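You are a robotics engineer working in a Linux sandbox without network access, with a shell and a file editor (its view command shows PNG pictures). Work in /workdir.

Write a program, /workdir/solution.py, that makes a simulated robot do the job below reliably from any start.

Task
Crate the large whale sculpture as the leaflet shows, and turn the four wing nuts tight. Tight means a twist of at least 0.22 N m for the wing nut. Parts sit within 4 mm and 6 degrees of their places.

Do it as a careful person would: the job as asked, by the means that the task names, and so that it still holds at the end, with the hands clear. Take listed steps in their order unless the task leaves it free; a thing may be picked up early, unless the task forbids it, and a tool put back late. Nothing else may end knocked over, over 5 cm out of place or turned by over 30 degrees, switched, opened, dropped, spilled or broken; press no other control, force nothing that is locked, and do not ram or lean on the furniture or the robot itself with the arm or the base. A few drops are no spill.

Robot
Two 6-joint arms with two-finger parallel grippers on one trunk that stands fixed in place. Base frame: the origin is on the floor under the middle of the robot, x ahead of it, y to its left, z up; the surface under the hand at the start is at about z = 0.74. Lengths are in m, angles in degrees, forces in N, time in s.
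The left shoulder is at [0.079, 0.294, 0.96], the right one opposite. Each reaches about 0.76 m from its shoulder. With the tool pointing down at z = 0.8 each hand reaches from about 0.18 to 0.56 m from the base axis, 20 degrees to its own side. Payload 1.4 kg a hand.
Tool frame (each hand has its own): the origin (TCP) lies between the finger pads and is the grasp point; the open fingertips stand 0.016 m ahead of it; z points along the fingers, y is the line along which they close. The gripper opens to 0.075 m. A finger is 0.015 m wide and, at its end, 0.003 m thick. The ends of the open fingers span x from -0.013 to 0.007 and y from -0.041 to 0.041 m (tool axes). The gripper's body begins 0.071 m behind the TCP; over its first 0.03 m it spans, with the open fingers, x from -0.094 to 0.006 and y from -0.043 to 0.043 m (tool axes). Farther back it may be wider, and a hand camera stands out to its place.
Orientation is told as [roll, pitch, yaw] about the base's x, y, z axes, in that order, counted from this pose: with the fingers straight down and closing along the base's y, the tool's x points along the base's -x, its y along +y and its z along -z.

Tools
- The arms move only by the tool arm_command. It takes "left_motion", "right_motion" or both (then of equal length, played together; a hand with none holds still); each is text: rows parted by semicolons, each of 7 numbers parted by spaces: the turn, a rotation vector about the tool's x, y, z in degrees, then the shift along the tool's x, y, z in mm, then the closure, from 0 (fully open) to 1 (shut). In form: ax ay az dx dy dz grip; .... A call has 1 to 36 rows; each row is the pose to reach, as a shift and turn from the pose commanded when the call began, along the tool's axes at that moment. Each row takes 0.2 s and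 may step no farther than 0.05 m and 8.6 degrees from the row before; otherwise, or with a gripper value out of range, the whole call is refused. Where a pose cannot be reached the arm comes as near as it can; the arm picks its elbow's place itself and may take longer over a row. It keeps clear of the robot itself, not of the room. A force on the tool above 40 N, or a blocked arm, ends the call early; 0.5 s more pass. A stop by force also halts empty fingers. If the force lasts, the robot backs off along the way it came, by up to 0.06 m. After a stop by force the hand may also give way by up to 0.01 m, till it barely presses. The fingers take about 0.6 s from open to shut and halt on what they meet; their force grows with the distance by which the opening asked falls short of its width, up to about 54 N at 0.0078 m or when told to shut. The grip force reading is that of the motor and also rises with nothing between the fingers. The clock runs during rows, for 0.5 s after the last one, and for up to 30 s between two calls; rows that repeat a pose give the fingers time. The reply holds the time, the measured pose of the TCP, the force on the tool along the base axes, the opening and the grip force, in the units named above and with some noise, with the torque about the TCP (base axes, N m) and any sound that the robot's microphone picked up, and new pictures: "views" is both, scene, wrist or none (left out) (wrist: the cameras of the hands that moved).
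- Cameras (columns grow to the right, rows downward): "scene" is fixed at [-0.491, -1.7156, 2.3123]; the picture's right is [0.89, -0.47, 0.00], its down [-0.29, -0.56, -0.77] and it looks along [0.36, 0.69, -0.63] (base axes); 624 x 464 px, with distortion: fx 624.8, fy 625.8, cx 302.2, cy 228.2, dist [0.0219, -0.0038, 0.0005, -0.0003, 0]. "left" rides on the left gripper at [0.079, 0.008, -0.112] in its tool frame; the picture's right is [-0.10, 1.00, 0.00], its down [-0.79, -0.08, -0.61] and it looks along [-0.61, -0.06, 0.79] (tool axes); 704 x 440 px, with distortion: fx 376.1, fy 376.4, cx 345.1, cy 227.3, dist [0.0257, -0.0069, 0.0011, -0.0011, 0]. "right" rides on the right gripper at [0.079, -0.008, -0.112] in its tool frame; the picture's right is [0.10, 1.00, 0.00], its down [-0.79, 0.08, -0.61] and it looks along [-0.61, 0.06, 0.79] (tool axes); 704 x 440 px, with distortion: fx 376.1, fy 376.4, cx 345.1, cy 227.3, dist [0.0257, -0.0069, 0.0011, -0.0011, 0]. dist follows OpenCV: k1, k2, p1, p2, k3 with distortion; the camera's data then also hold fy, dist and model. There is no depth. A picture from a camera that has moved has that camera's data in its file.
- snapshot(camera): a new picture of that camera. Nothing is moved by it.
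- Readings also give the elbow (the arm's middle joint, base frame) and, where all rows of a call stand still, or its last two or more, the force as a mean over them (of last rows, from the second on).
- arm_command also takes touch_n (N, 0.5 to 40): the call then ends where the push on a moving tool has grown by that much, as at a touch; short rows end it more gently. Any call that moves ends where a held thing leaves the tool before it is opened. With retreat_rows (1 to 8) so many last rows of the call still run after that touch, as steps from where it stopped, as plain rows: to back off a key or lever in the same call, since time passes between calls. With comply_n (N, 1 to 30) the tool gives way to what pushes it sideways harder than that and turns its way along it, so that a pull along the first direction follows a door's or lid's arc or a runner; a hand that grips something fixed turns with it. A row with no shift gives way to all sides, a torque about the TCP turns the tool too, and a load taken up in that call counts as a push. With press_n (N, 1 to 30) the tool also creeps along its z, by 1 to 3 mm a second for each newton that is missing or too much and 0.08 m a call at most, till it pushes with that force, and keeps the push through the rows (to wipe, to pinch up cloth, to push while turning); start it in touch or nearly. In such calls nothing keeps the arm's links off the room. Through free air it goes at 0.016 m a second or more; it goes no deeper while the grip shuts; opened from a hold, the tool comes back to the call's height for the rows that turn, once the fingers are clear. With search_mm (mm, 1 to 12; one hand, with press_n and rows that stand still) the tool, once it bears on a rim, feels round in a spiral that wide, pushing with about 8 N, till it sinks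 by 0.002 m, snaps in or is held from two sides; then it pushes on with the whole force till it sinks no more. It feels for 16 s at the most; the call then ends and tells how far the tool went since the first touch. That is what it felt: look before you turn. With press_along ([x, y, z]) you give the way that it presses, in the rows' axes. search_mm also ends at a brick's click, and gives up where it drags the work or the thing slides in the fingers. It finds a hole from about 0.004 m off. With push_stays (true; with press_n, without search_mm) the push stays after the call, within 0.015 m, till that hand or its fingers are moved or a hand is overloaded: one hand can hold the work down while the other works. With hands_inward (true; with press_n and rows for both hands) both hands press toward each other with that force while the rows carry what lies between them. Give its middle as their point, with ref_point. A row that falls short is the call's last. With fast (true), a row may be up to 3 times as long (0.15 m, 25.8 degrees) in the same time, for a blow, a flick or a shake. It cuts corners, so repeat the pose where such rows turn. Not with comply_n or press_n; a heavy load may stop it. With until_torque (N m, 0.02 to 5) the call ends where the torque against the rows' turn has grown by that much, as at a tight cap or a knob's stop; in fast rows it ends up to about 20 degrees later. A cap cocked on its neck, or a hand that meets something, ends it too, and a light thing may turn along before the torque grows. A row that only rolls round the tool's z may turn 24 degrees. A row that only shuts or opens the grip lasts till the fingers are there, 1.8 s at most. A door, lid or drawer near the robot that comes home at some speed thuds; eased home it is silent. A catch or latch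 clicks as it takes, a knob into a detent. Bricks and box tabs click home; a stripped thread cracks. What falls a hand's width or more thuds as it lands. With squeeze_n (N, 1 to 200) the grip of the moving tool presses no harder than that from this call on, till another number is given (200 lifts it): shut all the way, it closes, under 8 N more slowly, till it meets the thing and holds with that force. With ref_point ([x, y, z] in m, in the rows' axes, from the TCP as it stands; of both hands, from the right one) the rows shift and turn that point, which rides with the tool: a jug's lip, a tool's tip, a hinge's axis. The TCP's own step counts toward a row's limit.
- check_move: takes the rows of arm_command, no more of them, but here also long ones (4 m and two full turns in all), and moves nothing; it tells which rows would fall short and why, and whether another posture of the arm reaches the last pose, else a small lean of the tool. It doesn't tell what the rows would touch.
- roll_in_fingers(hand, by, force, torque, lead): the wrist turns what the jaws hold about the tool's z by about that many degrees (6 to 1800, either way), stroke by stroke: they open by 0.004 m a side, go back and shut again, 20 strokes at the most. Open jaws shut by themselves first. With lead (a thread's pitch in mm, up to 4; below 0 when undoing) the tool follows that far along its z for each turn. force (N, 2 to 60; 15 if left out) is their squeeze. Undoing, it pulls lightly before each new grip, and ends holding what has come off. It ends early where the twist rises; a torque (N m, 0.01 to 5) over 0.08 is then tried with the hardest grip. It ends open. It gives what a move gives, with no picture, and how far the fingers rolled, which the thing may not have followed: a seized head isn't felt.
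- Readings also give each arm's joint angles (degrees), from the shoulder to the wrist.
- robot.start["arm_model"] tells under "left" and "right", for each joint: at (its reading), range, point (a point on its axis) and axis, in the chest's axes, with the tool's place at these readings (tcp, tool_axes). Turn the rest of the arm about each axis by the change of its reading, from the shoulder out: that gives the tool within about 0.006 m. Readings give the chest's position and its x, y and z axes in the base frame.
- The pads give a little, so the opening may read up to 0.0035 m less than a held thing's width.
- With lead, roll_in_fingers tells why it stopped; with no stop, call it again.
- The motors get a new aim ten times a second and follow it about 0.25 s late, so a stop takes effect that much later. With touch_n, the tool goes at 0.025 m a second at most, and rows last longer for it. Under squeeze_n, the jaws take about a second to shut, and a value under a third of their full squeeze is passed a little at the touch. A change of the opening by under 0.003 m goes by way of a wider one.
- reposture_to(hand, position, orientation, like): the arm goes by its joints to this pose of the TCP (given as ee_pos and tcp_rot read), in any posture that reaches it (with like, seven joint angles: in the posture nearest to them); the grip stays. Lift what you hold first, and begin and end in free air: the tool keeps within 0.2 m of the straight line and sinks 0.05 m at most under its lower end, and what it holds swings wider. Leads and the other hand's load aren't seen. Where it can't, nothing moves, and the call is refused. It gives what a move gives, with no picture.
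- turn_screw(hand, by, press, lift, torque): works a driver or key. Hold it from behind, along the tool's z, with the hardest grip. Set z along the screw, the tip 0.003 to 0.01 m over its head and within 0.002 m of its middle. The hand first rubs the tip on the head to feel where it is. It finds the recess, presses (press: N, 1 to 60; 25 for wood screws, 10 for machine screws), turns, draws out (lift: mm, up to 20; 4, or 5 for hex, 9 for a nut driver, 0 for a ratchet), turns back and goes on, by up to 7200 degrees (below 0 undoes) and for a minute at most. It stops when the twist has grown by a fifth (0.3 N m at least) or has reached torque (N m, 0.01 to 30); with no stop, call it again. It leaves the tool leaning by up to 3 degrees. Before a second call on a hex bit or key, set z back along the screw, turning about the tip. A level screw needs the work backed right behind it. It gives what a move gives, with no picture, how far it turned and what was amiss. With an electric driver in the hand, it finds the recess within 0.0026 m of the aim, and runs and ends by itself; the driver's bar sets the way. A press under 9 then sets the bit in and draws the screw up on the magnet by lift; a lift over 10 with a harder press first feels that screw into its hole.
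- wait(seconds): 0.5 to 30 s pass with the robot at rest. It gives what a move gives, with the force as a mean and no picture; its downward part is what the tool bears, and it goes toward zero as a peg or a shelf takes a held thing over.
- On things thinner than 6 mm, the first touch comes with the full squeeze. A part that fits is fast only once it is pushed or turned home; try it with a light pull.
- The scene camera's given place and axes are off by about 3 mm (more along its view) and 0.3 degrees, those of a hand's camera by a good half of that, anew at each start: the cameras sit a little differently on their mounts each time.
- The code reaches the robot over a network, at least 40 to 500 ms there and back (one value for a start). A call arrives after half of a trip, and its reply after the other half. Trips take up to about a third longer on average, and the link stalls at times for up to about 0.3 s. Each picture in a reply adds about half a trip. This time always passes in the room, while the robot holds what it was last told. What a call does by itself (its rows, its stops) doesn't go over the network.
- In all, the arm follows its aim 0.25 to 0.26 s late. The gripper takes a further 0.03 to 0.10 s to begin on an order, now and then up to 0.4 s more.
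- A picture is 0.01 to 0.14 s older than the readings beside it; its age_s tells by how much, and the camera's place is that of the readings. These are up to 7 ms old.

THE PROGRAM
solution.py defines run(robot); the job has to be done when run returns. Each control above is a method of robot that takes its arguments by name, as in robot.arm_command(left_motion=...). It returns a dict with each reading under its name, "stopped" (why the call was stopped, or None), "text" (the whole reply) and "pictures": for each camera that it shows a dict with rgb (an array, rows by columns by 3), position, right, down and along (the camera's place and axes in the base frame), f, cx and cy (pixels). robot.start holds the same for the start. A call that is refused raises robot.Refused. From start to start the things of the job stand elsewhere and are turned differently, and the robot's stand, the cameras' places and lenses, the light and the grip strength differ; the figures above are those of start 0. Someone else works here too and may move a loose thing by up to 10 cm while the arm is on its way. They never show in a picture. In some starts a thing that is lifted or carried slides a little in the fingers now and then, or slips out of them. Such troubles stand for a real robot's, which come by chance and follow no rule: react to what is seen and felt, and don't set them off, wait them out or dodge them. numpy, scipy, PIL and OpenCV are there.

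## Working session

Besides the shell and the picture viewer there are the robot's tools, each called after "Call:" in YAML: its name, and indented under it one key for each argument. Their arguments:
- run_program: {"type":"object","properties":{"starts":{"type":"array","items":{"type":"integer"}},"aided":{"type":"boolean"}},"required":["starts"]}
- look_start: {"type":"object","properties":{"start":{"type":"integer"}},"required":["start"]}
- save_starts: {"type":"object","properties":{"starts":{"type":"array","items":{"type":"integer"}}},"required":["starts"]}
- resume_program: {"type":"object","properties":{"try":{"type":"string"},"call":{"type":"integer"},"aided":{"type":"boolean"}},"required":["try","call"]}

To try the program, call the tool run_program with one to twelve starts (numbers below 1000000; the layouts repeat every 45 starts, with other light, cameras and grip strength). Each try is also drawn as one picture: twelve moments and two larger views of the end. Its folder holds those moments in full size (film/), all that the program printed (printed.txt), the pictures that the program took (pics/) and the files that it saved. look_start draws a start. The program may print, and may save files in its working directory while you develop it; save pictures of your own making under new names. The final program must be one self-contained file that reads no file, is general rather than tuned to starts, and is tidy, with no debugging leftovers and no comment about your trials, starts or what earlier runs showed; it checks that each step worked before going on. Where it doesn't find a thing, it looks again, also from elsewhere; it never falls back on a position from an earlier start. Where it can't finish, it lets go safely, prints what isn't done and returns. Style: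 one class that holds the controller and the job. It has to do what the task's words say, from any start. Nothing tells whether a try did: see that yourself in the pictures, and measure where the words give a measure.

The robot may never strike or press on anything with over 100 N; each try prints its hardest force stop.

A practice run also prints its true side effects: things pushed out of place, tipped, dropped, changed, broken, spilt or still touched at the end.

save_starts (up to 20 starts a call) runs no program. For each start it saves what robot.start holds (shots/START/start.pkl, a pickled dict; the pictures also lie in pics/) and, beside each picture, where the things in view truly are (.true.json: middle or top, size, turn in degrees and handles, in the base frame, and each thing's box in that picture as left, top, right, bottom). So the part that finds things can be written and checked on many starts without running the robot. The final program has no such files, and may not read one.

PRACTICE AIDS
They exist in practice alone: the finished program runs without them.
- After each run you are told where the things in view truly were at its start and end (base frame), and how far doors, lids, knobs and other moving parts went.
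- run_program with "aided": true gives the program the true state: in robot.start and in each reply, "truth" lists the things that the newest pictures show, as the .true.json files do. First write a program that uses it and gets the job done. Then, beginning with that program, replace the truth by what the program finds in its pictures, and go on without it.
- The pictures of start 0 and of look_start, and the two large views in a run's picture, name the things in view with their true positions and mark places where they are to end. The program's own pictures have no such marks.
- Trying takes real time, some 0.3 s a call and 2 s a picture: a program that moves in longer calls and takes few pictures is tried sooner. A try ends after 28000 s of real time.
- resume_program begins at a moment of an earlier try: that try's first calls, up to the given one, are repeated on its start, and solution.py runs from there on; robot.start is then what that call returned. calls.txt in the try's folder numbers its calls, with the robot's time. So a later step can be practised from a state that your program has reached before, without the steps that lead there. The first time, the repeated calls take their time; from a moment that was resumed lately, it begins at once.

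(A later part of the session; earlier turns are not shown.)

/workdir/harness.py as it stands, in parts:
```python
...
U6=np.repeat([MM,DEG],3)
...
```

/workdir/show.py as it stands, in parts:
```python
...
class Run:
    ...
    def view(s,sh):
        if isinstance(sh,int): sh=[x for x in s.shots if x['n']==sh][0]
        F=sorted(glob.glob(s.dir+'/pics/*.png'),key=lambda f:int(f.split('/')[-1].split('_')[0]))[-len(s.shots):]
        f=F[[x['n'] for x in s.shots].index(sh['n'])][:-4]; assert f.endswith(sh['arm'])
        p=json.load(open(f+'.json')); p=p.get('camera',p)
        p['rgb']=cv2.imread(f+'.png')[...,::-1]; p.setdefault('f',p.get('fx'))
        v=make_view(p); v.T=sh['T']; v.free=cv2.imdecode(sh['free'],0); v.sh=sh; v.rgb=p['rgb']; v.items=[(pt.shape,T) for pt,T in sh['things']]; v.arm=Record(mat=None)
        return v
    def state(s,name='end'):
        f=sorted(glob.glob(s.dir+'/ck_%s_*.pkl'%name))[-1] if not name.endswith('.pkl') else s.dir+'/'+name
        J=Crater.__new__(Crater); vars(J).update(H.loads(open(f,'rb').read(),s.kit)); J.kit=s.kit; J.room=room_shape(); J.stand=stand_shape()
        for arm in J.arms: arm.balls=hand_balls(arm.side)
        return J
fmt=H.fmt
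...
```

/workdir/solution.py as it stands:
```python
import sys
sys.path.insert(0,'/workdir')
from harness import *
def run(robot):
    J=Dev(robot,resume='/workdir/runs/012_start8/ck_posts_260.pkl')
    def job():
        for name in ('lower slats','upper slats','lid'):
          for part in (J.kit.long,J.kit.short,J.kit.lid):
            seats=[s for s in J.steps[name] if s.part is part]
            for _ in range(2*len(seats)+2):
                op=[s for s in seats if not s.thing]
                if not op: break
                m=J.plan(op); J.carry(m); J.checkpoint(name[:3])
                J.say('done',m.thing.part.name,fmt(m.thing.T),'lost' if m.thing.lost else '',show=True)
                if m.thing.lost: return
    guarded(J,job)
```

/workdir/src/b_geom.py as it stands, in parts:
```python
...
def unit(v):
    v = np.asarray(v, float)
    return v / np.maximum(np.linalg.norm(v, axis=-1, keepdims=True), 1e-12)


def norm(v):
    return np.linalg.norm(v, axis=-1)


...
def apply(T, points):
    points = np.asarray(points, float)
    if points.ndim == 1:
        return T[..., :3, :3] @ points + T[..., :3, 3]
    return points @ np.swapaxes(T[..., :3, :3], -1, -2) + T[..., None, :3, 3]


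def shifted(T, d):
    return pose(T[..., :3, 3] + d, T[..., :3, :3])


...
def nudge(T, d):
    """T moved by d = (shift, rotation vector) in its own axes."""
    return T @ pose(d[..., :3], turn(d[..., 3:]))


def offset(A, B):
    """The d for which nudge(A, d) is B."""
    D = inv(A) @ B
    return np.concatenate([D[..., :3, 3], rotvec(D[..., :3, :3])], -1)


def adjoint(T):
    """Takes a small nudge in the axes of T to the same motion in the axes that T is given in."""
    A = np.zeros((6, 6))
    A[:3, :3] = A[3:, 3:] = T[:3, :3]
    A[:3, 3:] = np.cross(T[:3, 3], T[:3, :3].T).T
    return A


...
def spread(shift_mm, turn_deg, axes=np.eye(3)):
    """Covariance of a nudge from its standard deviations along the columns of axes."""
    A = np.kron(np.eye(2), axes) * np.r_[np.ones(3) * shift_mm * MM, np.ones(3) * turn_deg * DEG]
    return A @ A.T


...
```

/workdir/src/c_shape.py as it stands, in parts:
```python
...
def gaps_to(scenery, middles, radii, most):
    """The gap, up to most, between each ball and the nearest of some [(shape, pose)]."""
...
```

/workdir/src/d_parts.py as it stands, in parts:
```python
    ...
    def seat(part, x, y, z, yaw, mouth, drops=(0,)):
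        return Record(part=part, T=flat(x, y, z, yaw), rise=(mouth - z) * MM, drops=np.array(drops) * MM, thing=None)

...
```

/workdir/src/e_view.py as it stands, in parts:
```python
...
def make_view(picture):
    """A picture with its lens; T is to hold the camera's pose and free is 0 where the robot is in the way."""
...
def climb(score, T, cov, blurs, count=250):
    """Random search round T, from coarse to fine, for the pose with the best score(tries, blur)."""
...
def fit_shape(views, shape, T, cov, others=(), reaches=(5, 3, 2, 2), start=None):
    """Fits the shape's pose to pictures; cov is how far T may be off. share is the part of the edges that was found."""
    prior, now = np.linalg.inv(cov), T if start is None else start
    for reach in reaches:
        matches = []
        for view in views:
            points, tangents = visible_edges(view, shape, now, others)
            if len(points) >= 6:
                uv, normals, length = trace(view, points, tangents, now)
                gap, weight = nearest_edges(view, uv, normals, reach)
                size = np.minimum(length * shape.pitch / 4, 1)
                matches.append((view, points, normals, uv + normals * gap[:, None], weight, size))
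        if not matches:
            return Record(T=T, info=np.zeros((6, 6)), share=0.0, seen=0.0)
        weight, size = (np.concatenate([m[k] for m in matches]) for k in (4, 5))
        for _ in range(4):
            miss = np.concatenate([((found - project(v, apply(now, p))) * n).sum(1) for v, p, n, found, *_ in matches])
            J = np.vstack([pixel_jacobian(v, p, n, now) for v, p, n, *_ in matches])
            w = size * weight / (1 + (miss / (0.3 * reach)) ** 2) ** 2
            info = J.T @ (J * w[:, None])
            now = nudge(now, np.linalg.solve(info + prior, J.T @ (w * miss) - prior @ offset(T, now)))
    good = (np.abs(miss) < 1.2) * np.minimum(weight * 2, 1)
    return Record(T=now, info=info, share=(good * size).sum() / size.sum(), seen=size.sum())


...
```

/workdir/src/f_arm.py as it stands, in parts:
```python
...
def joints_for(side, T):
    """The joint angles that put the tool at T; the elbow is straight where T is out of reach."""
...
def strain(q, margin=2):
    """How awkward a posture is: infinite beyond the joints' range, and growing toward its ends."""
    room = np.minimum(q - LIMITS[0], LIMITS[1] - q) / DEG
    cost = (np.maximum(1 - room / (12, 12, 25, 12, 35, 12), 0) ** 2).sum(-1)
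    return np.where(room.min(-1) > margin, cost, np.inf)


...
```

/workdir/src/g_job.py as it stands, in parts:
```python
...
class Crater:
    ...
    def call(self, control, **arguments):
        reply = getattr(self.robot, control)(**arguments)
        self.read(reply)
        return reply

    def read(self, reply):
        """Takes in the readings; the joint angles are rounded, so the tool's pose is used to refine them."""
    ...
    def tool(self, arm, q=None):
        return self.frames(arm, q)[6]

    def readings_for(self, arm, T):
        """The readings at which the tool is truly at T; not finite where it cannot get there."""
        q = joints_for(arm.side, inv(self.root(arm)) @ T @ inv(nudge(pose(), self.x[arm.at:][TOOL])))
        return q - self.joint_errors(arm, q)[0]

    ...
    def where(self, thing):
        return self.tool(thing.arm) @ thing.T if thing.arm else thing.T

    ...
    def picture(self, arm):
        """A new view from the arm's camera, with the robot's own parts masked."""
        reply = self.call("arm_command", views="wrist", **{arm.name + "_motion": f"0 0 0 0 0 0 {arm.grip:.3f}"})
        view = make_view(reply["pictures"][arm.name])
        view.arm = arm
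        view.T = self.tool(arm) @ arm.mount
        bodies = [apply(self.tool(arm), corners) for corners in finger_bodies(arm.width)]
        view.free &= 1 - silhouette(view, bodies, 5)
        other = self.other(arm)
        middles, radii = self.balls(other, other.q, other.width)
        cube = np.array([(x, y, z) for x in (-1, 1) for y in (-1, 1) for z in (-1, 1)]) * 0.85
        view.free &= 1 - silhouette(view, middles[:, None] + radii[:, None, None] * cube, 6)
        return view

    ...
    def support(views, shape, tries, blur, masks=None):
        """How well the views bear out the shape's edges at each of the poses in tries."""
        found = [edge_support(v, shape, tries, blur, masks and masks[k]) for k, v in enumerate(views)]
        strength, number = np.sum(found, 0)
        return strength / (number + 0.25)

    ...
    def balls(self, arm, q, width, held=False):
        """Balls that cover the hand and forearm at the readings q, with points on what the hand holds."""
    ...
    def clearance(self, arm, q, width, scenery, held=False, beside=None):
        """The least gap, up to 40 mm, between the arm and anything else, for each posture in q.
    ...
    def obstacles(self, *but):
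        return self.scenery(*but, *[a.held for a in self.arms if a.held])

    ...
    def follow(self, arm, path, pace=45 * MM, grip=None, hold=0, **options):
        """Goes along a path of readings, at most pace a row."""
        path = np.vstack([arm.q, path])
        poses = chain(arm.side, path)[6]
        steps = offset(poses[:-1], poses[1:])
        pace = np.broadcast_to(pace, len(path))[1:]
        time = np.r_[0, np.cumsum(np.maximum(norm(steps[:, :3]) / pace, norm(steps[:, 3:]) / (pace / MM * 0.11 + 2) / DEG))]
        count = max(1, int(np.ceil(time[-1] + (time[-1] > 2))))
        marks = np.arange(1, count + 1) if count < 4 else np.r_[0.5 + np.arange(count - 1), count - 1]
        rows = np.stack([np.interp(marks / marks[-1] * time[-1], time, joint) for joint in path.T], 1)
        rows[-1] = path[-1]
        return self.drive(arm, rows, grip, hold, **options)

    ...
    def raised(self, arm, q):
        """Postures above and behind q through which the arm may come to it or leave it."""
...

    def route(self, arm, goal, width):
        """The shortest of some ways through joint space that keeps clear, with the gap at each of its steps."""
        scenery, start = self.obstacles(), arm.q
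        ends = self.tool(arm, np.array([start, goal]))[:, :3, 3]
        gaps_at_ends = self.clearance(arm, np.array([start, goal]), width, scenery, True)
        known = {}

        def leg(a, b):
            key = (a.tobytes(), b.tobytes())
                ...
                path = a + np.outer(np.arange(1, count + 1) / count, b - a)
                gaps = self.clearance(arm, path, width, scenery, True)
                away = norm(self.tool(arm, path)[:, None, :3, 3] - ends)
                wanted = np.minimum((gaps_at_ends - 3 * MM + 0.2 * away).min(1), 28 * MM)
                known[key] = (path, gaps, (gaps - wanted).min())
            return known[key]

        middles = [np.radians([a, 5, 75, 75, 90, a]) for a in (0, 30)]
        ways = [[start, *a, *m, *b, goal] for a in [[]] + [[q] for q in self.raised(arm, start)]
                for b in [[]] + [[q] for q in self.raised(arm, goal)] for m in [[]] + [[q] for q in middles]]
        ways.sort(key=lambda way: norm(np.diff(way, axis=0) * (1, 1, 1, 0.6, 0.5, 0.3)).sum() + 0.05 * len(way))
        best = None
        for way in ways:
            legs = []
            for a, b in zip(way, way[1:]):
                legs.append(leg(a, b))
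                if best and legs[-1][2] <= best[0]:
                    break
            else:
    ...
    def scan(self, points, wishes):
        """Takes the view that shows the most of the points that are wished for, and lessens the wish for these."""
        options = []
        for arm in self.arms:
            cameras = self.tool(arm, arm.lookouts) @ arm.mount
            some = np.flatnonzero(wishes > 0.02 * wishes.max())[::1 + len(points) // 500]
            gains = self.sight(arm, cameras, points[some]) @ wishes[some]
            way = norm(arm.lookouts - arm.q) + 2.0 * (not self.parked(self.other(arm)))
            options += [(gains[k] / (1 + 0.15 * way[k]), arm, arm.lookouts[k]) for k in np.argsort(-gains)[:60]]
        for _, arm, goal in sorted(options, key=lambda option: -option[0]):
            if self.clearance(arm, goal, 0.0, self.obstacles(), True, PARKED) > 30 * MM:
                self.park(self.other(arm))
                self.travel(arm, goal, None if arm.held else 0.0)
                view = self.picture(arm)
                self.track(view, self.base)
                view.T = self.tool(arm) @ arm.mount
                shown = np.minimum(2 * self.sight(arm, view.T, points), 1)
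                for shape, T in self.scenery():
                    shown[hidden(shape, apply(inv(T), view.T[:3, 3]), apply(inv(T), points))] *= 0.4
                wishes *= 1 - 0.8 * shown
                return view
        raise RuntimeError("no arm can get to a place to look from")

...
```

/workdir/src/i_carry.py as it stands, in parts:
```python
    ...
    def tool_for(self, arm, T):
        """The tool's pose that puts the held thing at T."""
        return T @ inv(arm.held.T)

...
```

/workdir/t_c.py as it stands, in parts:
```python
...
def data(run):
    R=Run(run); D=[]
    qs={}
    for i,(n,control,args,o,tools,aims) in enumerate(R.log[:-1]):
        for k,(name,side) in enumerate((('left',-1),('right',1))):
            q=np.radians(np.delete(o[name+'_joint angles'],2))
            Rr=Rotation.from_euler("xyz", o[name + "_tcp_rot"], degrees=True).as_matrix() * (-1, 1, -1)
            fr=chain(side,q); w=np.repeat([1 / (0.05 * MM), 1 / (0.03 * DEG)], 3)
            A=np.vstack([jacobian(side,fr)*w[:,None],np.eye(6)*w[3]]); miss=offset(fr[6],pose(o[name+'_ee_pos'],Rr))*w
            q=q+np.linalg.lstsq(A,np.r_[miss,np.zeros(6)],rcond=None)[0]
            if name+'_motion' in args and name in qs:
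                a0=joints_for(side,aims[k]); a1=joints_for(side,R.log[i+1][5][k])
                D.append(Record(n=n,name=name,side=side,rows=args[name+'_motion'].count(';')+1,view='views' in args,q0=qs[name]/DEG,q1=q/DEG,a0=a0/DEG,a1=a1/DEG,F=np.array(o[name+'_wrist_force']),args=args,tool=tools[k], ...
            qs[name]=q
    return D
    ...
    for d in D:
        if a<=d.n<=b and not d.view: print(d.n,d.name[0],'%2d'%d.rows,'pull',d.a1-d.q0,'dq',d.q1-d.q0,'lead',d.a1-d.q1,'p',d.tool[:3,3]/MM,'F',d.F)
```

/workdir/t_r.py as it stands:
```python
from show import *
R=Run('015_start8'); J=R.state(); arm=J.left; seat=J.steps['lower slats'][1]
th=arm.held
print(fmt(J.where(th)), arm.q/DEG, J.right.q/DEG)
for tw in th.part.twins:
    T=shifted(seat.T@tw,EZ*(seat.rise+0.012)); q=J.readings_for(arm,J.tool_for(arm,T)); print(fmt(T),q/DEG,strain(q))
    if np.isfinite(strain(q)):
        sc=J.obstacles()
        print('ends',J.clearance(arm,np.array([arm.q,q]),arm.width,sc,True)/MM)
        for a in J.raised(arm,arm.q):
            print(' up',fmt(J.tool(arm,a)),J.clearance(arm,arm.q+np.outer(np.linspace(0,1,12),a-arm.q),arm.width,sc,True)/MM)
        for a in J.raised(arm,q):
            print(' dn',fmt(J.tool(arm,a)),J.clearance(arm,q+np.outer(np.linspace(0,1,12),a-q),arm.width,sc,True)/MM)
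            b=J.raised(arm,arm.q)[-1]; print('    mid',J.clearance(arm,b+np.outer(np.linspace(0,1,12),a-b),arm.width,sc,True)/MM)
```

```bash
cd /workdir && python - <<'EOF'
s=open('src/g_job.py').read()
s=s.replace('''    def route(self, arm, goal, width):''','''    def escape(self, arm, q, width, scenery):
        """Small steps from the readings q toward open space."""
        ways = unit([(x, y, z) for x in (-1, 0, 1) for y in (-1, 0, 1) for z in (0, 1, 3) if x or y or z]) * 0.021
        path, gap = [q], self.clearance(arm, q, width, scenery, True)
        while gap < 25 * MM and len(path) < 7:
            tries = self.readings_for(arm, shifted(self.tool(arm, path[-1]), np.multiply.outer((1 / 3, 2 / 3, 1), ways)))
            gaps = self.clearance(arm, tries, width, scenery, True)
            usable = np.isfinite(strain(tries[-1])) & (gaps.min(0) > gap - 1 * MM)
            if not usable.any():
                break
            best = np.where(usable, gaps.mean(0) + 0.3 * ways[:, 2], -np.inf).argmax()
            path, gap = path + [tries[-1, best]], gaps[-1, best]
        return path

    def route(self, arm, goal, width):''')
old=s[s.index("        ways = [[start, *a, *m, *b, goal]"):s.index("        ways.sort(")]
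new='''        leaving, coming = ([[q, *more] for q in [end] for more in [[]] + [[up] for up in self.raised(arm, q)]] for end in (start, goal))
'''
new='''        options = []
        for end in (start, goal):
            out = self.escape(arm, end, width, scenery)
            options.append([first + more for first in [[end]] + [out] * (len(out) > 1)
                            for more in [[]] + [[q] for q in self.raised(arm, first[-1])]])
        ways = [a + m + b[::-1] for a in options[0] for b in options[1] for m in [[]] + [[q] for q in middles]]
'''
s=s.replace(old,new)
open('src/g_job.py','w').write(s)
EOF
cat >> t_r.py <<'EOF'
T=shifted(seat.T@th.part.twins[1],EZ*(seat.rise+0.012)); q=J.readings_for(arm,J.tool_for(arm,T))
t=time.time(); p,g=J.route(arm,q,arm.width); print(time.time()-t,g/MM)
EOF
python t_r.py | tail -2
```

```text
0.19438767433166504 [13.27 20.29 23.05 25.45 25.52 25.53 26.15 34.22 40.   40.   40.   40.   40.   40.   40.   40.   40.   40.   40.   40.   40.   40.   40.   40.   40.   40.   40.   40.   40.   40.   40.   40.   40.
 38.82 37.02 35.02 32.6  25.63 18.64 11.63  5.42  5.39  5.33]
```

Call:
resume_program:
  try: "012_start8"
  call: 260

```text
start 8: the program ran to its end; ended at 545 s after 29 calls; force stops 0; side effects: none; picture: runs/016_start8/film.png
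truly, at the start (base frame, m): foam cradle middle [0.561, 0.03, 0.758], turned 168.0 degrees; foam cradle middle [0.53, -0.169, 0.758], turned 77.0 degrees; large whale sculpture middle [0.601, 0.342, 0.761], turned -160.0 degrees; corner post middle [0.434, -0.201, 0.787], turned -114.0 degrees; corner post middle [0.34, -0.238, 0.787], turned 93.0 degrees; corner post middle [0.579, -0.341, 0.787], turned -77.0 degrees; corner post middle [0.61, -0.145, 0.787], turned 56.0 degrees; long slat middle [0.323, 0.275, 0.768], turned 0.0 degrees; long slat middle [0.323, 0.241, 0.768], turned 0.0 degrees; long slat middle [0.323, 0.207, 0.768], turned 0.0 degrees; long slat middle [0.323, 0.173, 0.768], turned 0.0 degrees; short slat middle [0.411, 0.459, 0.768], turned -5.0 degrees; short slat middle [0.408, 0.425, 0.768], turned -5.0 degrees; short slat middle [0.406, 0.392, 0.768], turned -5.0 degrees; short slat middle [0.403, 0.358, 0.768], turned -5.0 degrees; crate lid middle [0.369, -0.463, 0.756], turned -179.0 degrees
truly, at the end (base frame, m): foam cradle middle [0.41, -0.076, 0.779], turned -180.0 degrees; foam cradle middle [0.409, 0.01, 0.779], turned 0.0 degrees; large whale sculpture middle [0.409, -0.014, 0.801], turned -90.0 degrees; corner post middle [0.346, 0.106, 0.808], turned -89.0 degrees; corner post middle [0.346, -0.131, 0.808], turned 0.0 degrees; corner post middle [0.472, -0.13, 0.808], turned 91.0 degrees; corner post middle [0.472, 0.106, 0.808], turned 179.0 degrees; long slat middle [0.322, 0.275, 0.768], turned 0.0 degrees; long slat middle [0.323, 0.241, 0.768], turned 0.0 degrees; long slat middle [0.346, -0.013, 0.788], turned -90.0 degrees; long slat middle [0.323, 0.174, 0.768], turned 0.0 degrees; short slat middle [0.411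, 0.459, 0.768], turned -5.0 degrees; short slat middle [0.408, 0.425, 0.768], turned -5.0 degrees; short slat middle [0.406, 0.392, 0.768], turned -5.0 degrees; short slat middle [0.403, 0.358, 0.768], turned -5.0 degrees; crate lid middle [0.369, -0.463, 0.756], turned -179.0 degrees
resumed /workdir/runs/012_start8/ck_posts_260.pkl 482.7 482.7
[286 535] done long slat (-63.0 -0.7 0.0|-0.5 0.2 90.0) 
n carry
    self.pick(move)
    ~~~~~~~~~^^^^^^
  File "all.py", line 1688, in pick
    raise RuntimeError("the " + part.name + " is not where it was")
RuntimeError: the long slat is not where it was

[289 545] end cpu 6 wall 64
```

```bash
cd /workdir && tail -n +19 runs/016_start8/trace.txt | grep -v "^ " | cut -c1-170; python show.py 016_start8 274-289 3 0.7
```

```text
[271 503]   track left post ok share 0.84 seen 162 sur 3 [ 0.17  0.35 -0.03  0.1  -0.06  0.14]
[271 503]   track left long slat ok share 1.00 seen 34 sur 0 [ 0.35  0.03 -0.19 -0.05 -0.72 -0.03]
[274 512]   track left base ok share 0.96 seen 144 sur 2 [ 0.72 -0.2  -0.   -0.11 -0.02  0.12]
[274 512]   track left long slat ok share 0.97 seen 35 sur 0 [ 0.02 -0.03  0.25  0.03 -0.05  0.11]
[275 514]   track right base ok share 0.75 seen 116 sur 0 [ 0.06  0.11  0.18 -0.   -0.02  0.02]
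[275 514]   track right post ok share 0.83 seen 166 sur 17 [-0.48 -0.71 -0.69 -0.5   0.48 -0.02]
[275 514]   track right post ok share 0.82 seen 42 sur 3 [ 0.41 -0.21  0.66  0.03  0.19 -0.03]
[275 514]   track right long slat ok share 0.92 seen 200 sur 4 [-0.88  0.65  1.51  0.37  1.06 -0.14]
[277 517]   track left base ok share 0.96 seen 143 sur 2 [-0.    0.54  0.15  0.01  0.02  0.08]
[277 517]   track left long slat ok share 1.00 seen 34 sur 0 [ 0.01  0.01 -0.1   0.02 -0.02  0.01]
[278 518]   track right base ok share 0.75 seen 106 sur 1 [ 0.12 -0.07  0.23 -0.02 -0.03  0.02]
[278 518]   track right post ok share 0.85 seen 150 sur 7 [-0.53 -0.28  0.19 -0.28  0.32 -0.02]
[278 518]   track right post ok share 0.80 seen 35 sur 0 [ 0.02  0.03 -0.    0.06  0.14 -0.03]
[278 518]   track right long slat ok share 0.96 seen 202 sur 15 [-0.08  1.56 -0.4   1.66  0.23  0.02]
[279 522] peck mean [ -0.19   1.31 -11.92] z -12.8..-11.1 xy max 1.6 F [-0.7  1.6  0.2] w 7.2
[280 523]   track left base ok share 0.97 seen 146 sur 9 [-0.95 -0.08 -0.61  0.01  0.16 -0.04]
[280 523]   track left long slat ok share 0.94 seen 33 sur 0 [ 0.09 -0.02  0.02  0.04 -0.16  0.01]
[281 524]   track right base ok share 0.72 seen 99 sur 1 [ 0.07 -0.03  0.18 -0.02 -0.01  0.01]
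[281 524]   track right post ok share 0.80 seen 143 sur 4 [-0.13 -0.25  0.04 -0.02  0.01  0.01]
[281 524]   track right post ok share 0.80 seen 36 sur 0 [-0.02  0.05 -0.03 -0.03  0.01 -0.02]
[281 524]   track right long slat ok share 0.96 seen 188 sur 9 [-0.36  1.11  0.03  1.14  0.06  0.08]
[281 524] entered mean [  0.89   1.47 -11.51] z -12.2..-10.8 xy max 2.0 F [-0.62  1.03 -0.2 ] w 7.2
[282 529] bottom mean [ 1.29 -1.63  5.62] z 4.9..6.4 xy max 2.4 F [-1.2  1.4  3.8] w 7.2
[285 534]   track left base ok share 0.93 seen 124 sur 2 [ 0.53  0.77  0.01  0.03 -0.    0.11]
[285 534]   track left post ok share 0.71 seen 28 sur 9 [-0.85  0.13  0.19  0.06 -0.33  0.06]
[285 534]   track left long slat ok share 0.87 seen 125 sur 2 [ 0.34 -0.66 -0.77  0.3  -0.85 -0.31]
[286 535]   track right base ok share 0.71 seen 94 sur 2 [-0.   -0.23  0.04 -0.04 -0.04  0.02]
[286 535]   track right post ok share 0.80 seen 43 sur 2 [-0.03 -0.14 -0.14  0.06  0.11  0.02]
[286 535]   track right post ok share 0.83 seen 140 sur 8 [-0.11 -0.27 -0.42 -0.05  0.02 -0.06]
[286 535]   track right long slat ok share 0.82 seen 75 sur 2 [ 0.31  0.33  0.74  0.25  0.62 -0.05]
[286 535] left mean [-0.19 -0.64  0.  ] z -0.5..0.5 xy max 0.7 F [-0.06 -0.54 -0.79] w 16.1
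[286 535] done long slat (-63.0 -0.7 0.0|-0.5 0.2 90.0) 
[286 535] MOVE long slat (-85.4 184.7 -20.9|-0.6 -0.1 -0.1) right tilt 12/12 skew 0 pinch [ 0.  0. 30.] cost 1.8 seat (63.0 0.0 0.0|0.0 0.0 90.0)
[289 545]   track right base NO share 0.28 seen 138 sur 0 [0. 0. 0. 0. 0. 0.]
[289 545]   track right post NO share 0.22 seen 162 sur 3 [0. 0. 0. 0. 0. 0.]
[289 545]   track right long slat NO share 0.58 seen 113 sur 0 [0. 0. 0. 0. 0. 0.]
[289 545] Traceback (most recent call last):
RuntimeError: the long slat is not where it was

[289 545] end cpu 6 wall 64
```

View /workdir/tmp/a.png

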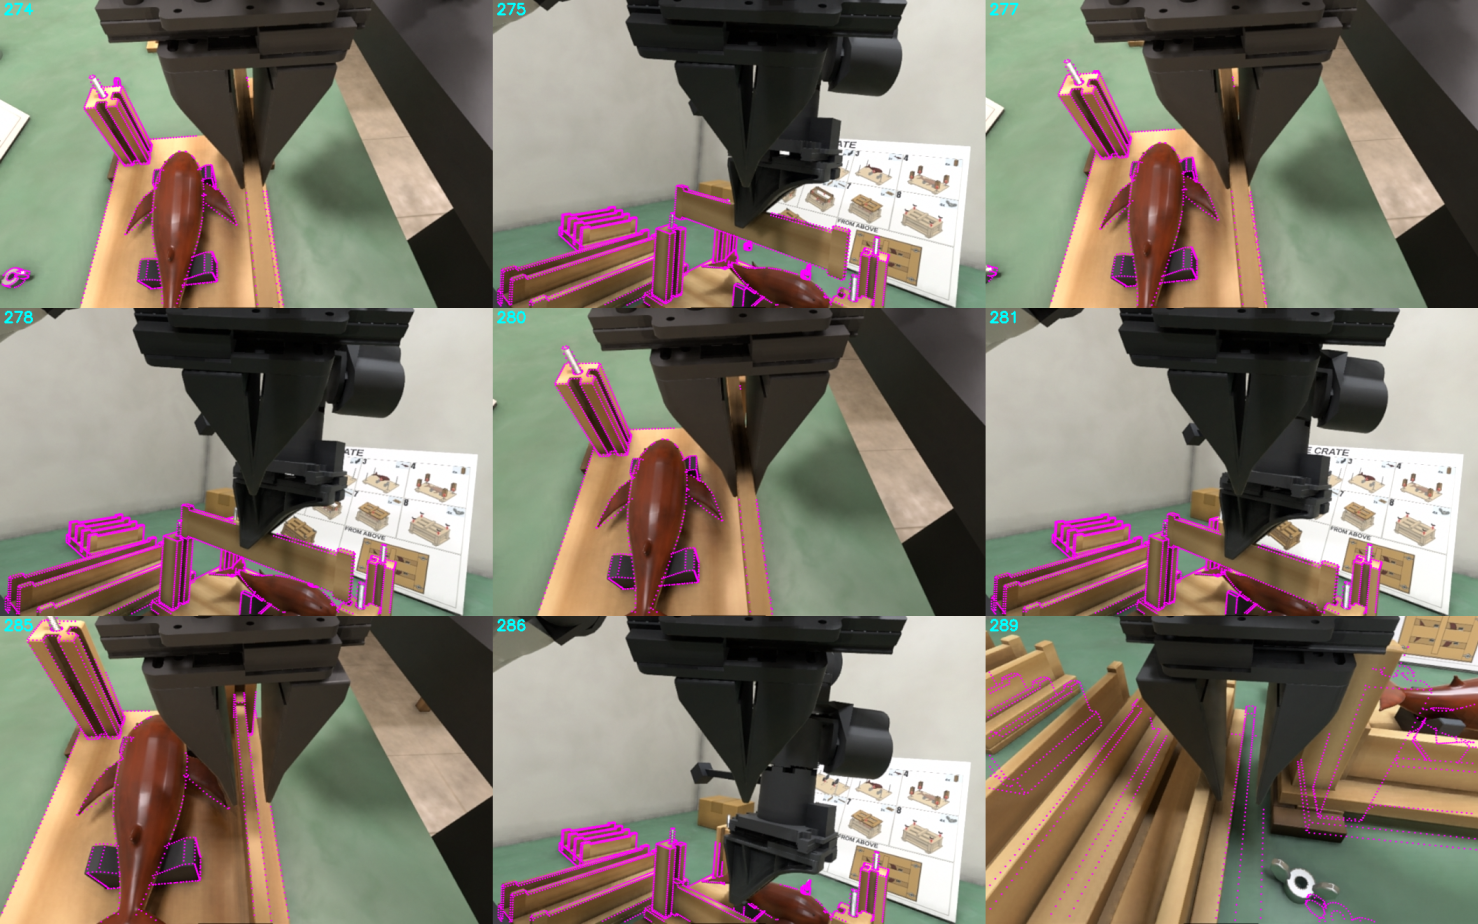

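```bash
cd /workdir && python - <<'EOF'
import re
s=open('t_c.py').read()
s=s.replace("enumerate(R.log[:-1])","enumerate(R.log)").replace("R.log[i+1][5][k]","R.log[min(i+1,len(R.log)-1)][5][k]").replace(" and not d.view: print(d.n,d.name[0],'%2d'%d.rows,'pull',d.a1-d.q0,",": print(d.n,d.name[0],'%2d'%d.rows,'q',d.q1.round(0),")
open('t_c.py','w').write(s)
EOF
python t_c.py 016_start8 286-289; cat > t_r.py <<'EOF'
from show import *
R=Run('016_start8'); J=R.state(); v=R.view(289); arm=J.right
print(J.clearance(arm,arm.q,arm.width,J.obstacles())/MM, J.left.q/DEG)
m,r=J.balls(arm,arm.q,arm.width); g=gaps_to(J.obstacles(),m,r,0.04); k=np.argsort(g)[:6]; print(np.c_[m[k]/MM,r[k]/MM,g[k]/MM])
best=None
for sh,T in [(t.part.shape,t.T) for t in J.things if t is J.base or t.seat and t.part is J.kit.post and t.T[1,3]>0 and t.T[0,3]<0]:
    C=inv(T)@J.tool(arm); A=adjoint(C); cov=A@spread(8,2)@A.T
    s=climb(lambda tr,b:J.support([v],sh,tr,b),T,cov,(10,8,6,4,3,2,1),1500)[0]
    f=fit_shape([v],sh,T,cov,(),(3,2,2),s); print(f.share,f.seen,offset(J.tool(arm),T@inv(f.T)@J.tool(arm))/U6)
print(J.x[arm.at:][:42].reshape(7,6)/DEG)
EOF
python t_r.py; python show.py 016_start8 289 1 1.5 raw
```

```text
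286 r  1 q [ 70. -38. 140.  31. 117.  32.] dq [-0.01 -0.02  0.    0.01  0.   -0.  ] lead [-1.02  0.08  0.47 -1.34 -0.86 -0.75] p [-193.7   -83.92  210.12] F [0.5 0.5 0.1]
287 l 16 q [ -8. -23. 105.  80.  90.  -0.] dq [-57.99 -71.22  36.67  15.23   3.78  38.25] lead [-0.34 -0.21  0.33  0.44  0.32  0.5 ] p [-167.07  336.3   287.99] F [0.4 0.3 1. ]
288 r 12 q [62. 71. 28. 69. 98. 66.] dq [  -7.7   109.52 -112.4    38.63  -18.51   34.08] lead [-0.21  1.47 -0.9   1.21 -0.24 -0.22] p [-91.52 190.62  50.37] F [-0.1  1.6  0.2]
289 r  1 q [62. 72. 28. 70. 98. 66.] dq [-0.    0.44  0.38  0.83  0.02  0.01] lead [-0.21  1.03 -1.29  0.38 -0.25 -0.23] p [-94.14 185.34  44.91] F [-2.9 -4.6  0.2]
9.431694710254668 [ -7.9  -22.92 105.02  79.71  90.    -0.29]
[[-96.43 174.23  29.74   1.6    9.43]
 [-96.5  196.33  29.67   1.6    9.58]
 [-93.07 174.24  30.45   1.6   10.13]
 [-93.14 196.34  30.38   1.6   10.28]
 [-89.71 174.26  31.15   1.6   10.83]
 [-89.78 196.36  31.08   1.6   10.98]]
0.2687072189735896 423.9577729752684 [ 16.89  17.57 -16.96  11.22   0.76   3.26]
0.5155745686099427 157.44977716097515 [ 4.84  8.93 15.81  4.1   0.7   2.86]
[[  0.2    0.06   0.17   4.26   1.79  -4.46]
 [  0.    -0.     0.     0.     0.     0.  ]
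 [  0.15   0.03   0.03   0.05   0.03   0.02]
 [  0.     0.04   0.01   0.36   0.38   0.3 ]
 [  0.     0.     0.     0.13   0.13   0.05]
 [-22.4    1.   -44.16   0.02  -0.86   0.02]
 [ -0.    -0.    -0.05  -0.08   0.05  -0.05]]
```

View /workdir/tmp/a.png

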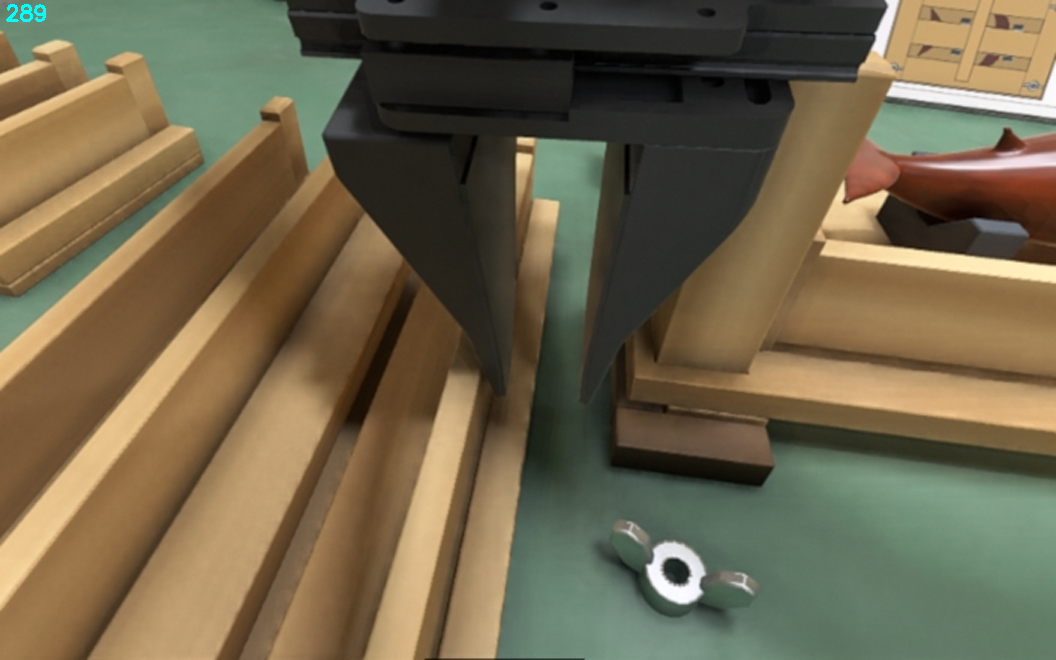

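```bash
cd /workdir && python - <<'EOF'
s=open('src/g_job.py').read()
old=s[s.index("        time = np.r_[0, np.cumsum("):s.index("        rows[-1] = path[-1]")]
new='''        turns = np.maximum(norm(steps[:, 3:]), np.abs(np.diff(path, axis=0)).max(1))
        time = np.r_[0, np.cumsum(np.maximum(norm(steps[:, :3]) / pace, turns / (pace / MM * 0.11 + 2) / DEG))]
        count = max(1, int(np.ceil(time[-1] + min(time[-1] // 2, 2))))
        marks = np.cumsum(np.minimum(np.minimum(np.arange(1, count + 1), np.arange(count, 0, -1)), 3))
        rows = np.stack([np.interp(marks / marks[-1] * time[-1], time, joint) for joint in path.T], 1)
'''
s=s.replace(old,new)
old=s[s.index('        reply = self.call("arm_command", views="wrist"'):s.index('        view = make_view(reply["pictures"][arm.name])')]
new='''        for _ in range(4):
            before = np.array([a.q for a in self.arms])
            reply = self.call("arm_command", views="wrist", **{arm.name + "_motion": f"0 0 0 0 0 0 {arm.grip:.3f}"})
            if np.abs([a.q for a in self.arms] - before).max() < 0.2 * DEG:
                break
'''
s=s.replace(old,new)
open('src/g_job.py','w').write(s)
s=open('show.py').read()
s=s.replace("F=sorted(glob.glob(s.dir+'/pics/*.png'),key=lambda f:int(f.split('/')[-1].split('_')[0]))[-len(s.shots):]","N=[e[0] for e in s.log if 'views' in e[2]]; F=sorted(glob.glob(s.dir+'/pics/*.png'),key=lambda f:int(f.split('/')[-1].split('_')[0]))[-len(N):]").replace("f=F[[x['n'] for x in s.shots].index(sh['n'])][:-4]","f=F[N.index(sh['n'])][:-4]")
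open('show.py','w').write(s)
EOF
ls runs/016_start8/*.pkl; sed -i "s#runs/012_start8/ck_posts_260#runs/016_start8/ck_low_286#" solution.py
```

```text
runs/016_start8/ck_end_289.pkl
runs/016_start8/ck_low_286.pkl
runs/016_start8/log.pkl
```

Call:
resume_program:
  try: "016_start8"
  call: 286

```text
start 8: the program ran to its end; ended at 550 s after 6 calls; force stops 0; side effects: crate post is still touched; picture: runs/017_start8/film.png
truly, at the start (base frame, m): foam cradle middle [0.561, 0.03, 0.758], turned 168.0 degrees; foam cradle middle [0.53, -0.169, 0.758], turned 77.0 degrees; large whale sculpture middle [0.601, 0.342, 0.761], turned -160.0 degrees; corner post middle [0.434, -0.201, 0.787], turned -114.0 degrees; corner post middle [0.34, -0.238, 0.787], turned 93.0 degrees; corner post middle [0.579, -0.341, 0.787], turned -77.0 degrees; corner post middle [0.61, -0.145, 0.787], turned 56.0 degrees; long slat middle [0.323, 0.275, 0.768], turned 0.0 degrees; long slat middle [0.323, 0.241, 0.768], turned 0.0 degrees; long slat middle [0.323, 0.207, 0.768], turned 0.0 degrees; long slat middle [0.323, 0.173, 0.768], turned 0.0 degrees; short slat middle [0.411, 0.459, 0.768], turned -5.0 degrees; short slat middle [0.408, 0.425, 0.768], turned -5.0 degrees; short slat middle [0.406, 0.392, 0.768], turned -5.0 degrees; short slat middle [0.403, 0.358, 0.768], turned -5.0 degrees; crate lid middle [0.369, -0.463, 0.756], turned -179.0 degrees
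truly, at the end (base frame, m): foam cradle middle [0.409, -0.077, 0.779], turned -180.0 degrees; foam cradle middle [0.409, 0.01, 0.779], turned 0.0 degrees; large whale sculpture middle [0.409, -0.014, 0.801], turned -90.0 degrees; corner post middle [0.345, 0.104, 0.809], turned -89.0 degrees; corner post middle [0.346, -0.132, 0.808], turned 0.0 degrees; corner post middle [0.472, -0.13, 0.808], turned 91.0 degrees; corner post middle [0.471, 0.106, 0.808], turned 179.0 degrees; long slat middle [0.322, 0.275, 0.768], turned 0.0 degrees; long slat middle [0.323, 0.241, 0.768], turned 0.0 degrees; long slat middle [0.345, -0.014, 0.788], turned -90.0 degrees; long slat middle [0.323, 0.173, 0.768], turned 0.0 degrees; short slat middle [0.411, 0.459, 0.768], turned -5.0 degrees; short slat middle [0.408, 0.425, 0.768], turned -5.0 degrees; short slat middle [0.406, 0.392, 0.768], turned -5.0 degrees; short slat middle [0.403, 0.358, 0.768], turned -5.0 degrees; crate lid middle [0.369, -0.463, 0.756], turned -179.0 degrees
resumed /workdir/runs/016_start8/ck_low_286.pkl 535.4 535.4
n carry
    self.pick(move)
    ~~~~~~~~~^^^^^^
  File "all.py", line 1693, in pick
    raise RuntimeError("the " + part.name + " is not where it was")
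RuntimeError: the long slat is not where it was

[292 550] end cpu 1 wall 19
```

```bash
cd /workdir && python t_c.py 017_start8 286-292; ls runs/017_start8/film; cat > t_r.py <<'EOF'
from show import *
R=Run('017_start8'); J=R.state(); arm=J.right
m,r=J.balls(arm,arm.q,arm.width)
for t in J.things:
    g=gaps_to([(t.part.shape,t.T)],m,r,0.04)
    if g.min()<0.03: k=g.argmin(); print(t.part.name,fmt(t.T),g.min()/MM,apply(inv(J.tool(arm)),m[k])/MM,r[k]/MM)
print('rod top in tool',apply(inv(J.tool(arm)),np.array([-63,118,111.5])*MM)/MM, fmt(J.tool(arm)))
EOF
python t_r.py
```

```text
288 r 21 q [62. 75. 20. 73. 98. 66.] dq [  -7.76  112.93 -120.62   41.97  -18.67   34.06] lead [-0.15 -1.96  7.28 -2.11 -0.07 -0.21] p [-87.73 197.85  56.34] F [-1.2 -1.1  2.3]
289 r  1 q [62. 75. 21. 72. 98. 66.] dq [ 0.02  0.5   1.6  -0.41 -0.08 -0.02] lead [-0.17 -2.46  5.68 -1.7   0.01 -0.19] p [-90.4  193.28  44.9 ] F [-3.3 -4.9 -1.1]
290 r  1 q [62. 75. 28. 72. 98. 66.] dq [ 0.03  0.03  6.57  0.09 -0.02  0.03] lead [-0.19 -2.49 -0.89 -1.8   0.03 -0.22] p [-102.47  170.18   16.61] F [-15.7 -28.8  -3.5]
291 r  1 q [62. 75. 28. 72. 98. 66.] dq [-0.02  0.02  0.42  0.03  0.01 -0.02] lead [-0.18 -2.51 -1.3  -1.83  0.02 -0.2 ] p [-103.14  168.38   14.79] F [-16.2 -31.5  -4.3]
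292 r  1 q [62. 75. 28. 72. 98. 66.] dq [0. 0. 0. 0. 0. 0.] lead [-0.18 -2.51 -1.3  -1.83  0.02 -0.2 ] p [-103.14  168.38   14.79] F [-16.8 -31.   -3.8]
00_481s.png
01_481s.png
02_506s.png
03_506s.png
04_506s.png
05_506s.png
06_533s.png
07_533s.png
08_533s.png
09_533s.png
10_550s.png
11_550s.png
base (0.0 0.0 0.0|0.0 0.0 0.0) 8.68367463350296 [-57. -32. -73.] 15.0
long rack (-84.7 236.4 -26.7|-0.5 -0.1 -0.1) 9.432905429601668 [ 5.4  10.95 14.4 ] 1.6
post (-63.0 118.2 -3.6|0.3 -0.1 -89.2) -3.2142152637243266 [-30. -32. -73.] 15.0
nut (-133.3 126.3 -25.6|0.1 -0.0 71.1) 20.365911611914633 [  5.4  -10.95  14.4 ] 1.6
long slat (-85.4 184.7 -20.9|-0.6 -0.1 -0.1) -2.4937349930405617 [-15.5   11.85   2.  ] 2.5
rod top in tool [-52.11 -59.08 -82.65] (-101.4 169.2 17.0|-175.1 9.1 -179.1)
```

View /workdir/runs/017_start8/film.png

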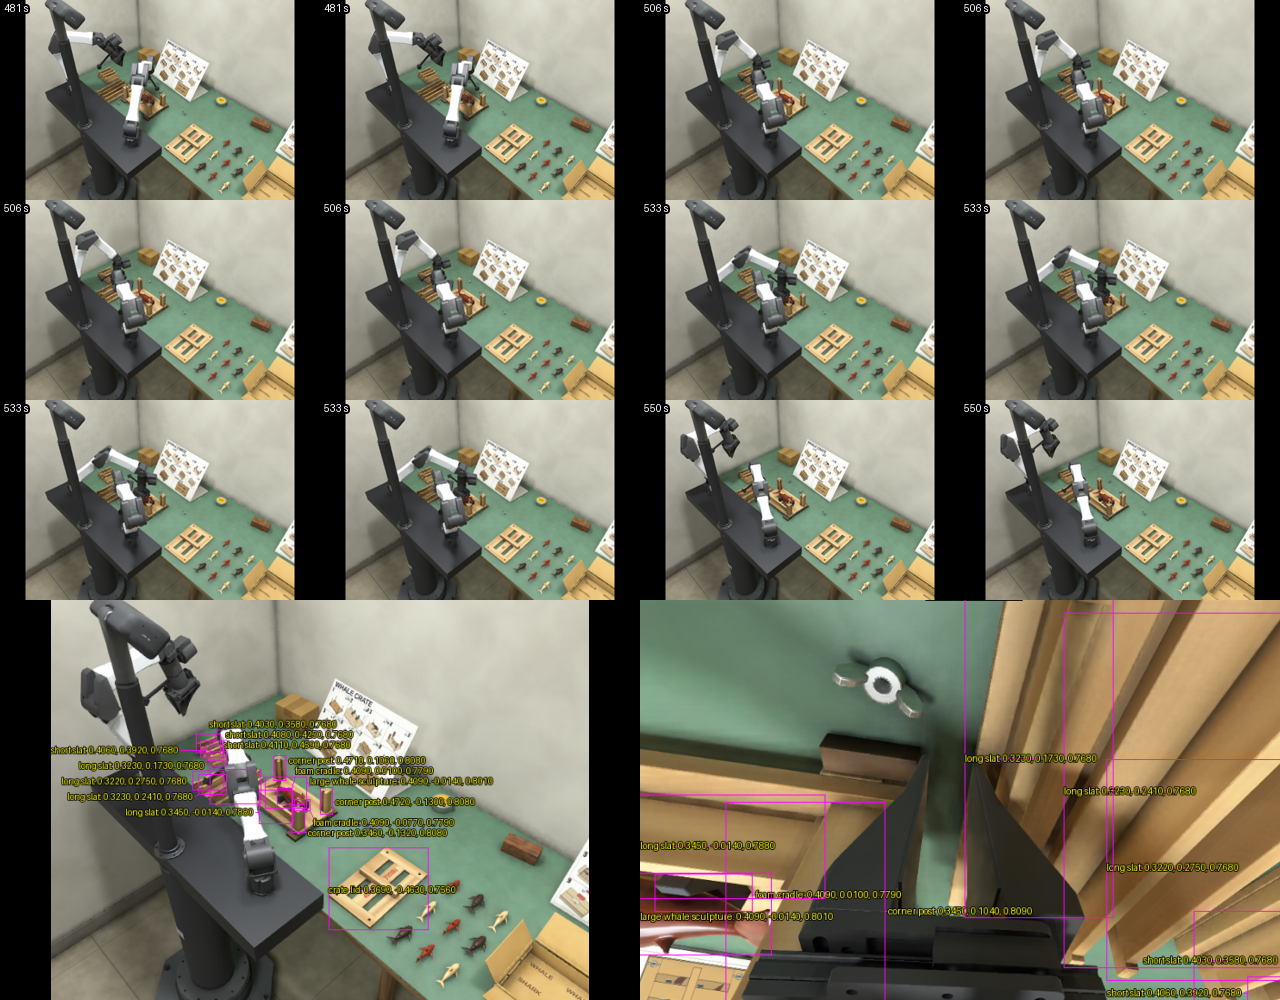

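```bash
cd /workdir && cat > t_r.py <<'EOF'
from show import *
for run in ('016_start8','017_start8'):
    R=Run(run)
    for i,(n,c,a,o,tools,aims) in enumerate(R.log):
        if n>=288:
            print(n,o['clock'],[l for l in o['text'].split('\n') if not l.startswith(('left_','chest','clock'))][:12])
        if n==288:
            rows=np.array([r.split() for r in a['right_motion'].split(';')],float)
            P=nudge(aims[1],np.c_[rows[:,3:6]*MM,rows[:,:3]*DEG]); print(np.c_[joints_for(1,P)/DEG,P[:,:3,3]/MM][-9:].round(1))
EOF
python t_r.py | cut -c1-420
```

```text
288 543.6 ['right_ee_pos: [0.3057, 0.1961, 0.824]', 'right_tcp_rot: [7.7, -12.0, -5.9]', 'right_wrist_force: [-0.1, 1.6, 0.2]', 'right_torque: [0.01, 0.02, -0.05]', 'right_gripper_width: 0.0189', 'right_grip_force: 0.2', 'right_joint angles: [61.9, 71.1, 0.0, 27.8, 69.4, 98.1, 66.2]', 'right_elbow: [0.1867, -0.0614, 1.0447]', "right joints allow a turn about the tool's z of: [50.0, 0.0]"]
[[  66.3    5.1   96.3   49.5  107.2   49.6  232.    48.7 1007.2]
 [  65.6   16.5   84.7   54.7  105.    54.3  242.2   81.9  991.6]
 [  65.    27.6   73.3   59.8  102.7   58.9  251.7  110.9  968.5]
 [  64.4   38.4   62.2   64.8  100.6   63.4  259.7  134.8  939.1]
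 [  63.7   49.    51.4   69.6   98.4   67.7  265.7  152.8  904.7]
 [  63.7   59.5   38.6   72.5   98.1   68.5  276.   175.9  875.2]
 [  63.7   68.1   28.5   73.9   98.1   68.4  283.8  191.2  845.8]
 [  62.5   70.5   29.9   70.    97.9   66.7  296.5  190.5  819.2]
 [  61.7   72.6   26.9   70.6   97.8   66.   304.4  190.7  814.3]]
289 544.6 ['right_ee_pos: [0.3029, 0.1907, 0.8177]', 'right_tcp_rot: [6.1, -11.4, -5.6]', 'right_wrist_force: [-2.9, -4.6, 0.2]', 'right_mean force: [-2.93, -4.77, 0.1]', 'right_torque: [0.02, -0.01, -0.02]', 'right_gripper_width: 0.0189', 'right_grip_force: 0.1', 'right_joint angles: [61.9, 71.6, 0.0, 28.2, 70.2, 98.1, 66.2]', 'right_elbow: [0.1871, -0.0587, 1.0438]', "right joints allow a turn about the tool's z of
288 545.2 ['right_ee_pos: [0.3096, 0.2032, 0.8306]', 'right_tcp_rot: [9.1, -12.4, -6.2]', 'right_wrist_force: [-1.2, -1.1, 2.3]', 'right_torque: [-0.13, -0.04, 0.03]', 'right_gripper_width: 0.0186', 'right_grip_force: 0.1', 'right_joint angles: [61.9, 74.5, 0.0, 19.6, 72.7, 97.9, 66.2]', 'right_elbow: [0.1898, -0.0577, 1.0293]', "right joints allow a turn about the tool's z of: [50.0, 0.0]"]
[[ 64.2  40.5  60.1  65.7 100.1  64.2 261.1 138.8 932.7]
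 [ 63.9  47.   53.4  68.7  98.8  66.9 264.8 149.8 911.6]
 [ 63.7  53.   46.7  70.9  98.1  68.4 269.3 161.1 893.1]
 [ 64.2  58.1  40.4  72.2  98.1  68.5 270.7 174.7 879.3]
 [ 64.2  62.7  34.6  73.3  98.1  68.5 274.7 184.  865.8]
 [ 64.3  67.3  28.8  74.4  98.1  68.5 278.1 191.9 851.4]
 [ 63.1  68.6  32.1  69.9  98.   67.4 289.4 190.4 826.1]
 [ 62.2  71.4  28.3  70.5  97.9  66.4 300.  190.9 818.7]
 [ 61.7  72.6  26.9  70.6  97.8  66.  304.4 190.7 814.3]]
289 546.2 ['right_ee_pos: [0.3068, 0.1988, 0.8182]', 'right_tcp_rot: [7.5, -11.7, -5.8]', 'right_wrist_force: [-3.3, -4.9, -1.1]', 'right_mean force: [-1.76, -1.77, 0.54]', 'right_torque: [-0.08, 0.04, 0.04]', 'right_gripper_width: 0.0186', 'right_grip_force: 0.0', 'right_joint angles: [61.9, 75.0, 0.0, 21.2, 72.3, 97.8, 66.2]', 'right_elbow: [0.1895, -0.0577, 1.0289]', "right joints allow a turn about the tool's z o
290 547.4 ['right_ee_pos: [0.2941, 0.1757, 0.7872]', 'right_tcp_rot: [1.3, -9.1, -4.7]', 'right_wrist_force: [-15.7, -28.8, -3.5]', 'right_mean force: [-11.46, -20.23, -3.43]', 'right_torque: [0.0, -0.05, 0.07]', 'right_gripper_width: 0.0187', 'right_grip_force: 0.1', 'right_joint angles: [61.9, 75.1, 0.0, 27.8, 72.4, 97.8, 66.2]', 'right_elbow: [0.1895, -0.0577, 1.0289]', "right joints allow a turn about the tool's 
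291 548.6 ['right_ee_pos: [0.2934, 0.1739, 0.7852]', 'right_tcp_rot: [0.8, -8.9, -4.6]', 'right_wrist_force: [-16.2, -31.5, -4.3]', 'right_mean force: [-16.68, -31.89, -4.2]', 'right_torque: [0.06, -0.08, -0.01]', 'right_gripper_width: 0.0187', 'right_grip_force: 0.0', 'right_joint angles: [61.9, 75.1, 0.0, 28.2, 72.4, 97.8, 66.2]', 'right_elbow: [0.1895, -0.0577, 1.0289]', "right joints allow a turn about the tool's
292 549.8 ['right_ee_pos: [0.2934, 0.1739, 0.7852]', 'right_tcp_rot: [0.8, -8.9, -4.6]', 'right_wrist_force: [-16.8, -31.0, -3.8]', 'right_mean force: [-16.98, -31.56, -3.95]', 'right_torque: [0.06, -0.08, -0.01]', 'right_gripper_width: 0.0187', 'right_grip_force: 0.0', 'right_joint angles: [61.9, 75.1, 0.0, 28.2, 72.4, 97.8, 66.2]', 'right_elbow: [0.1895, -0.0577, 1.0289]', "right joints allow a turn about the tool'
```

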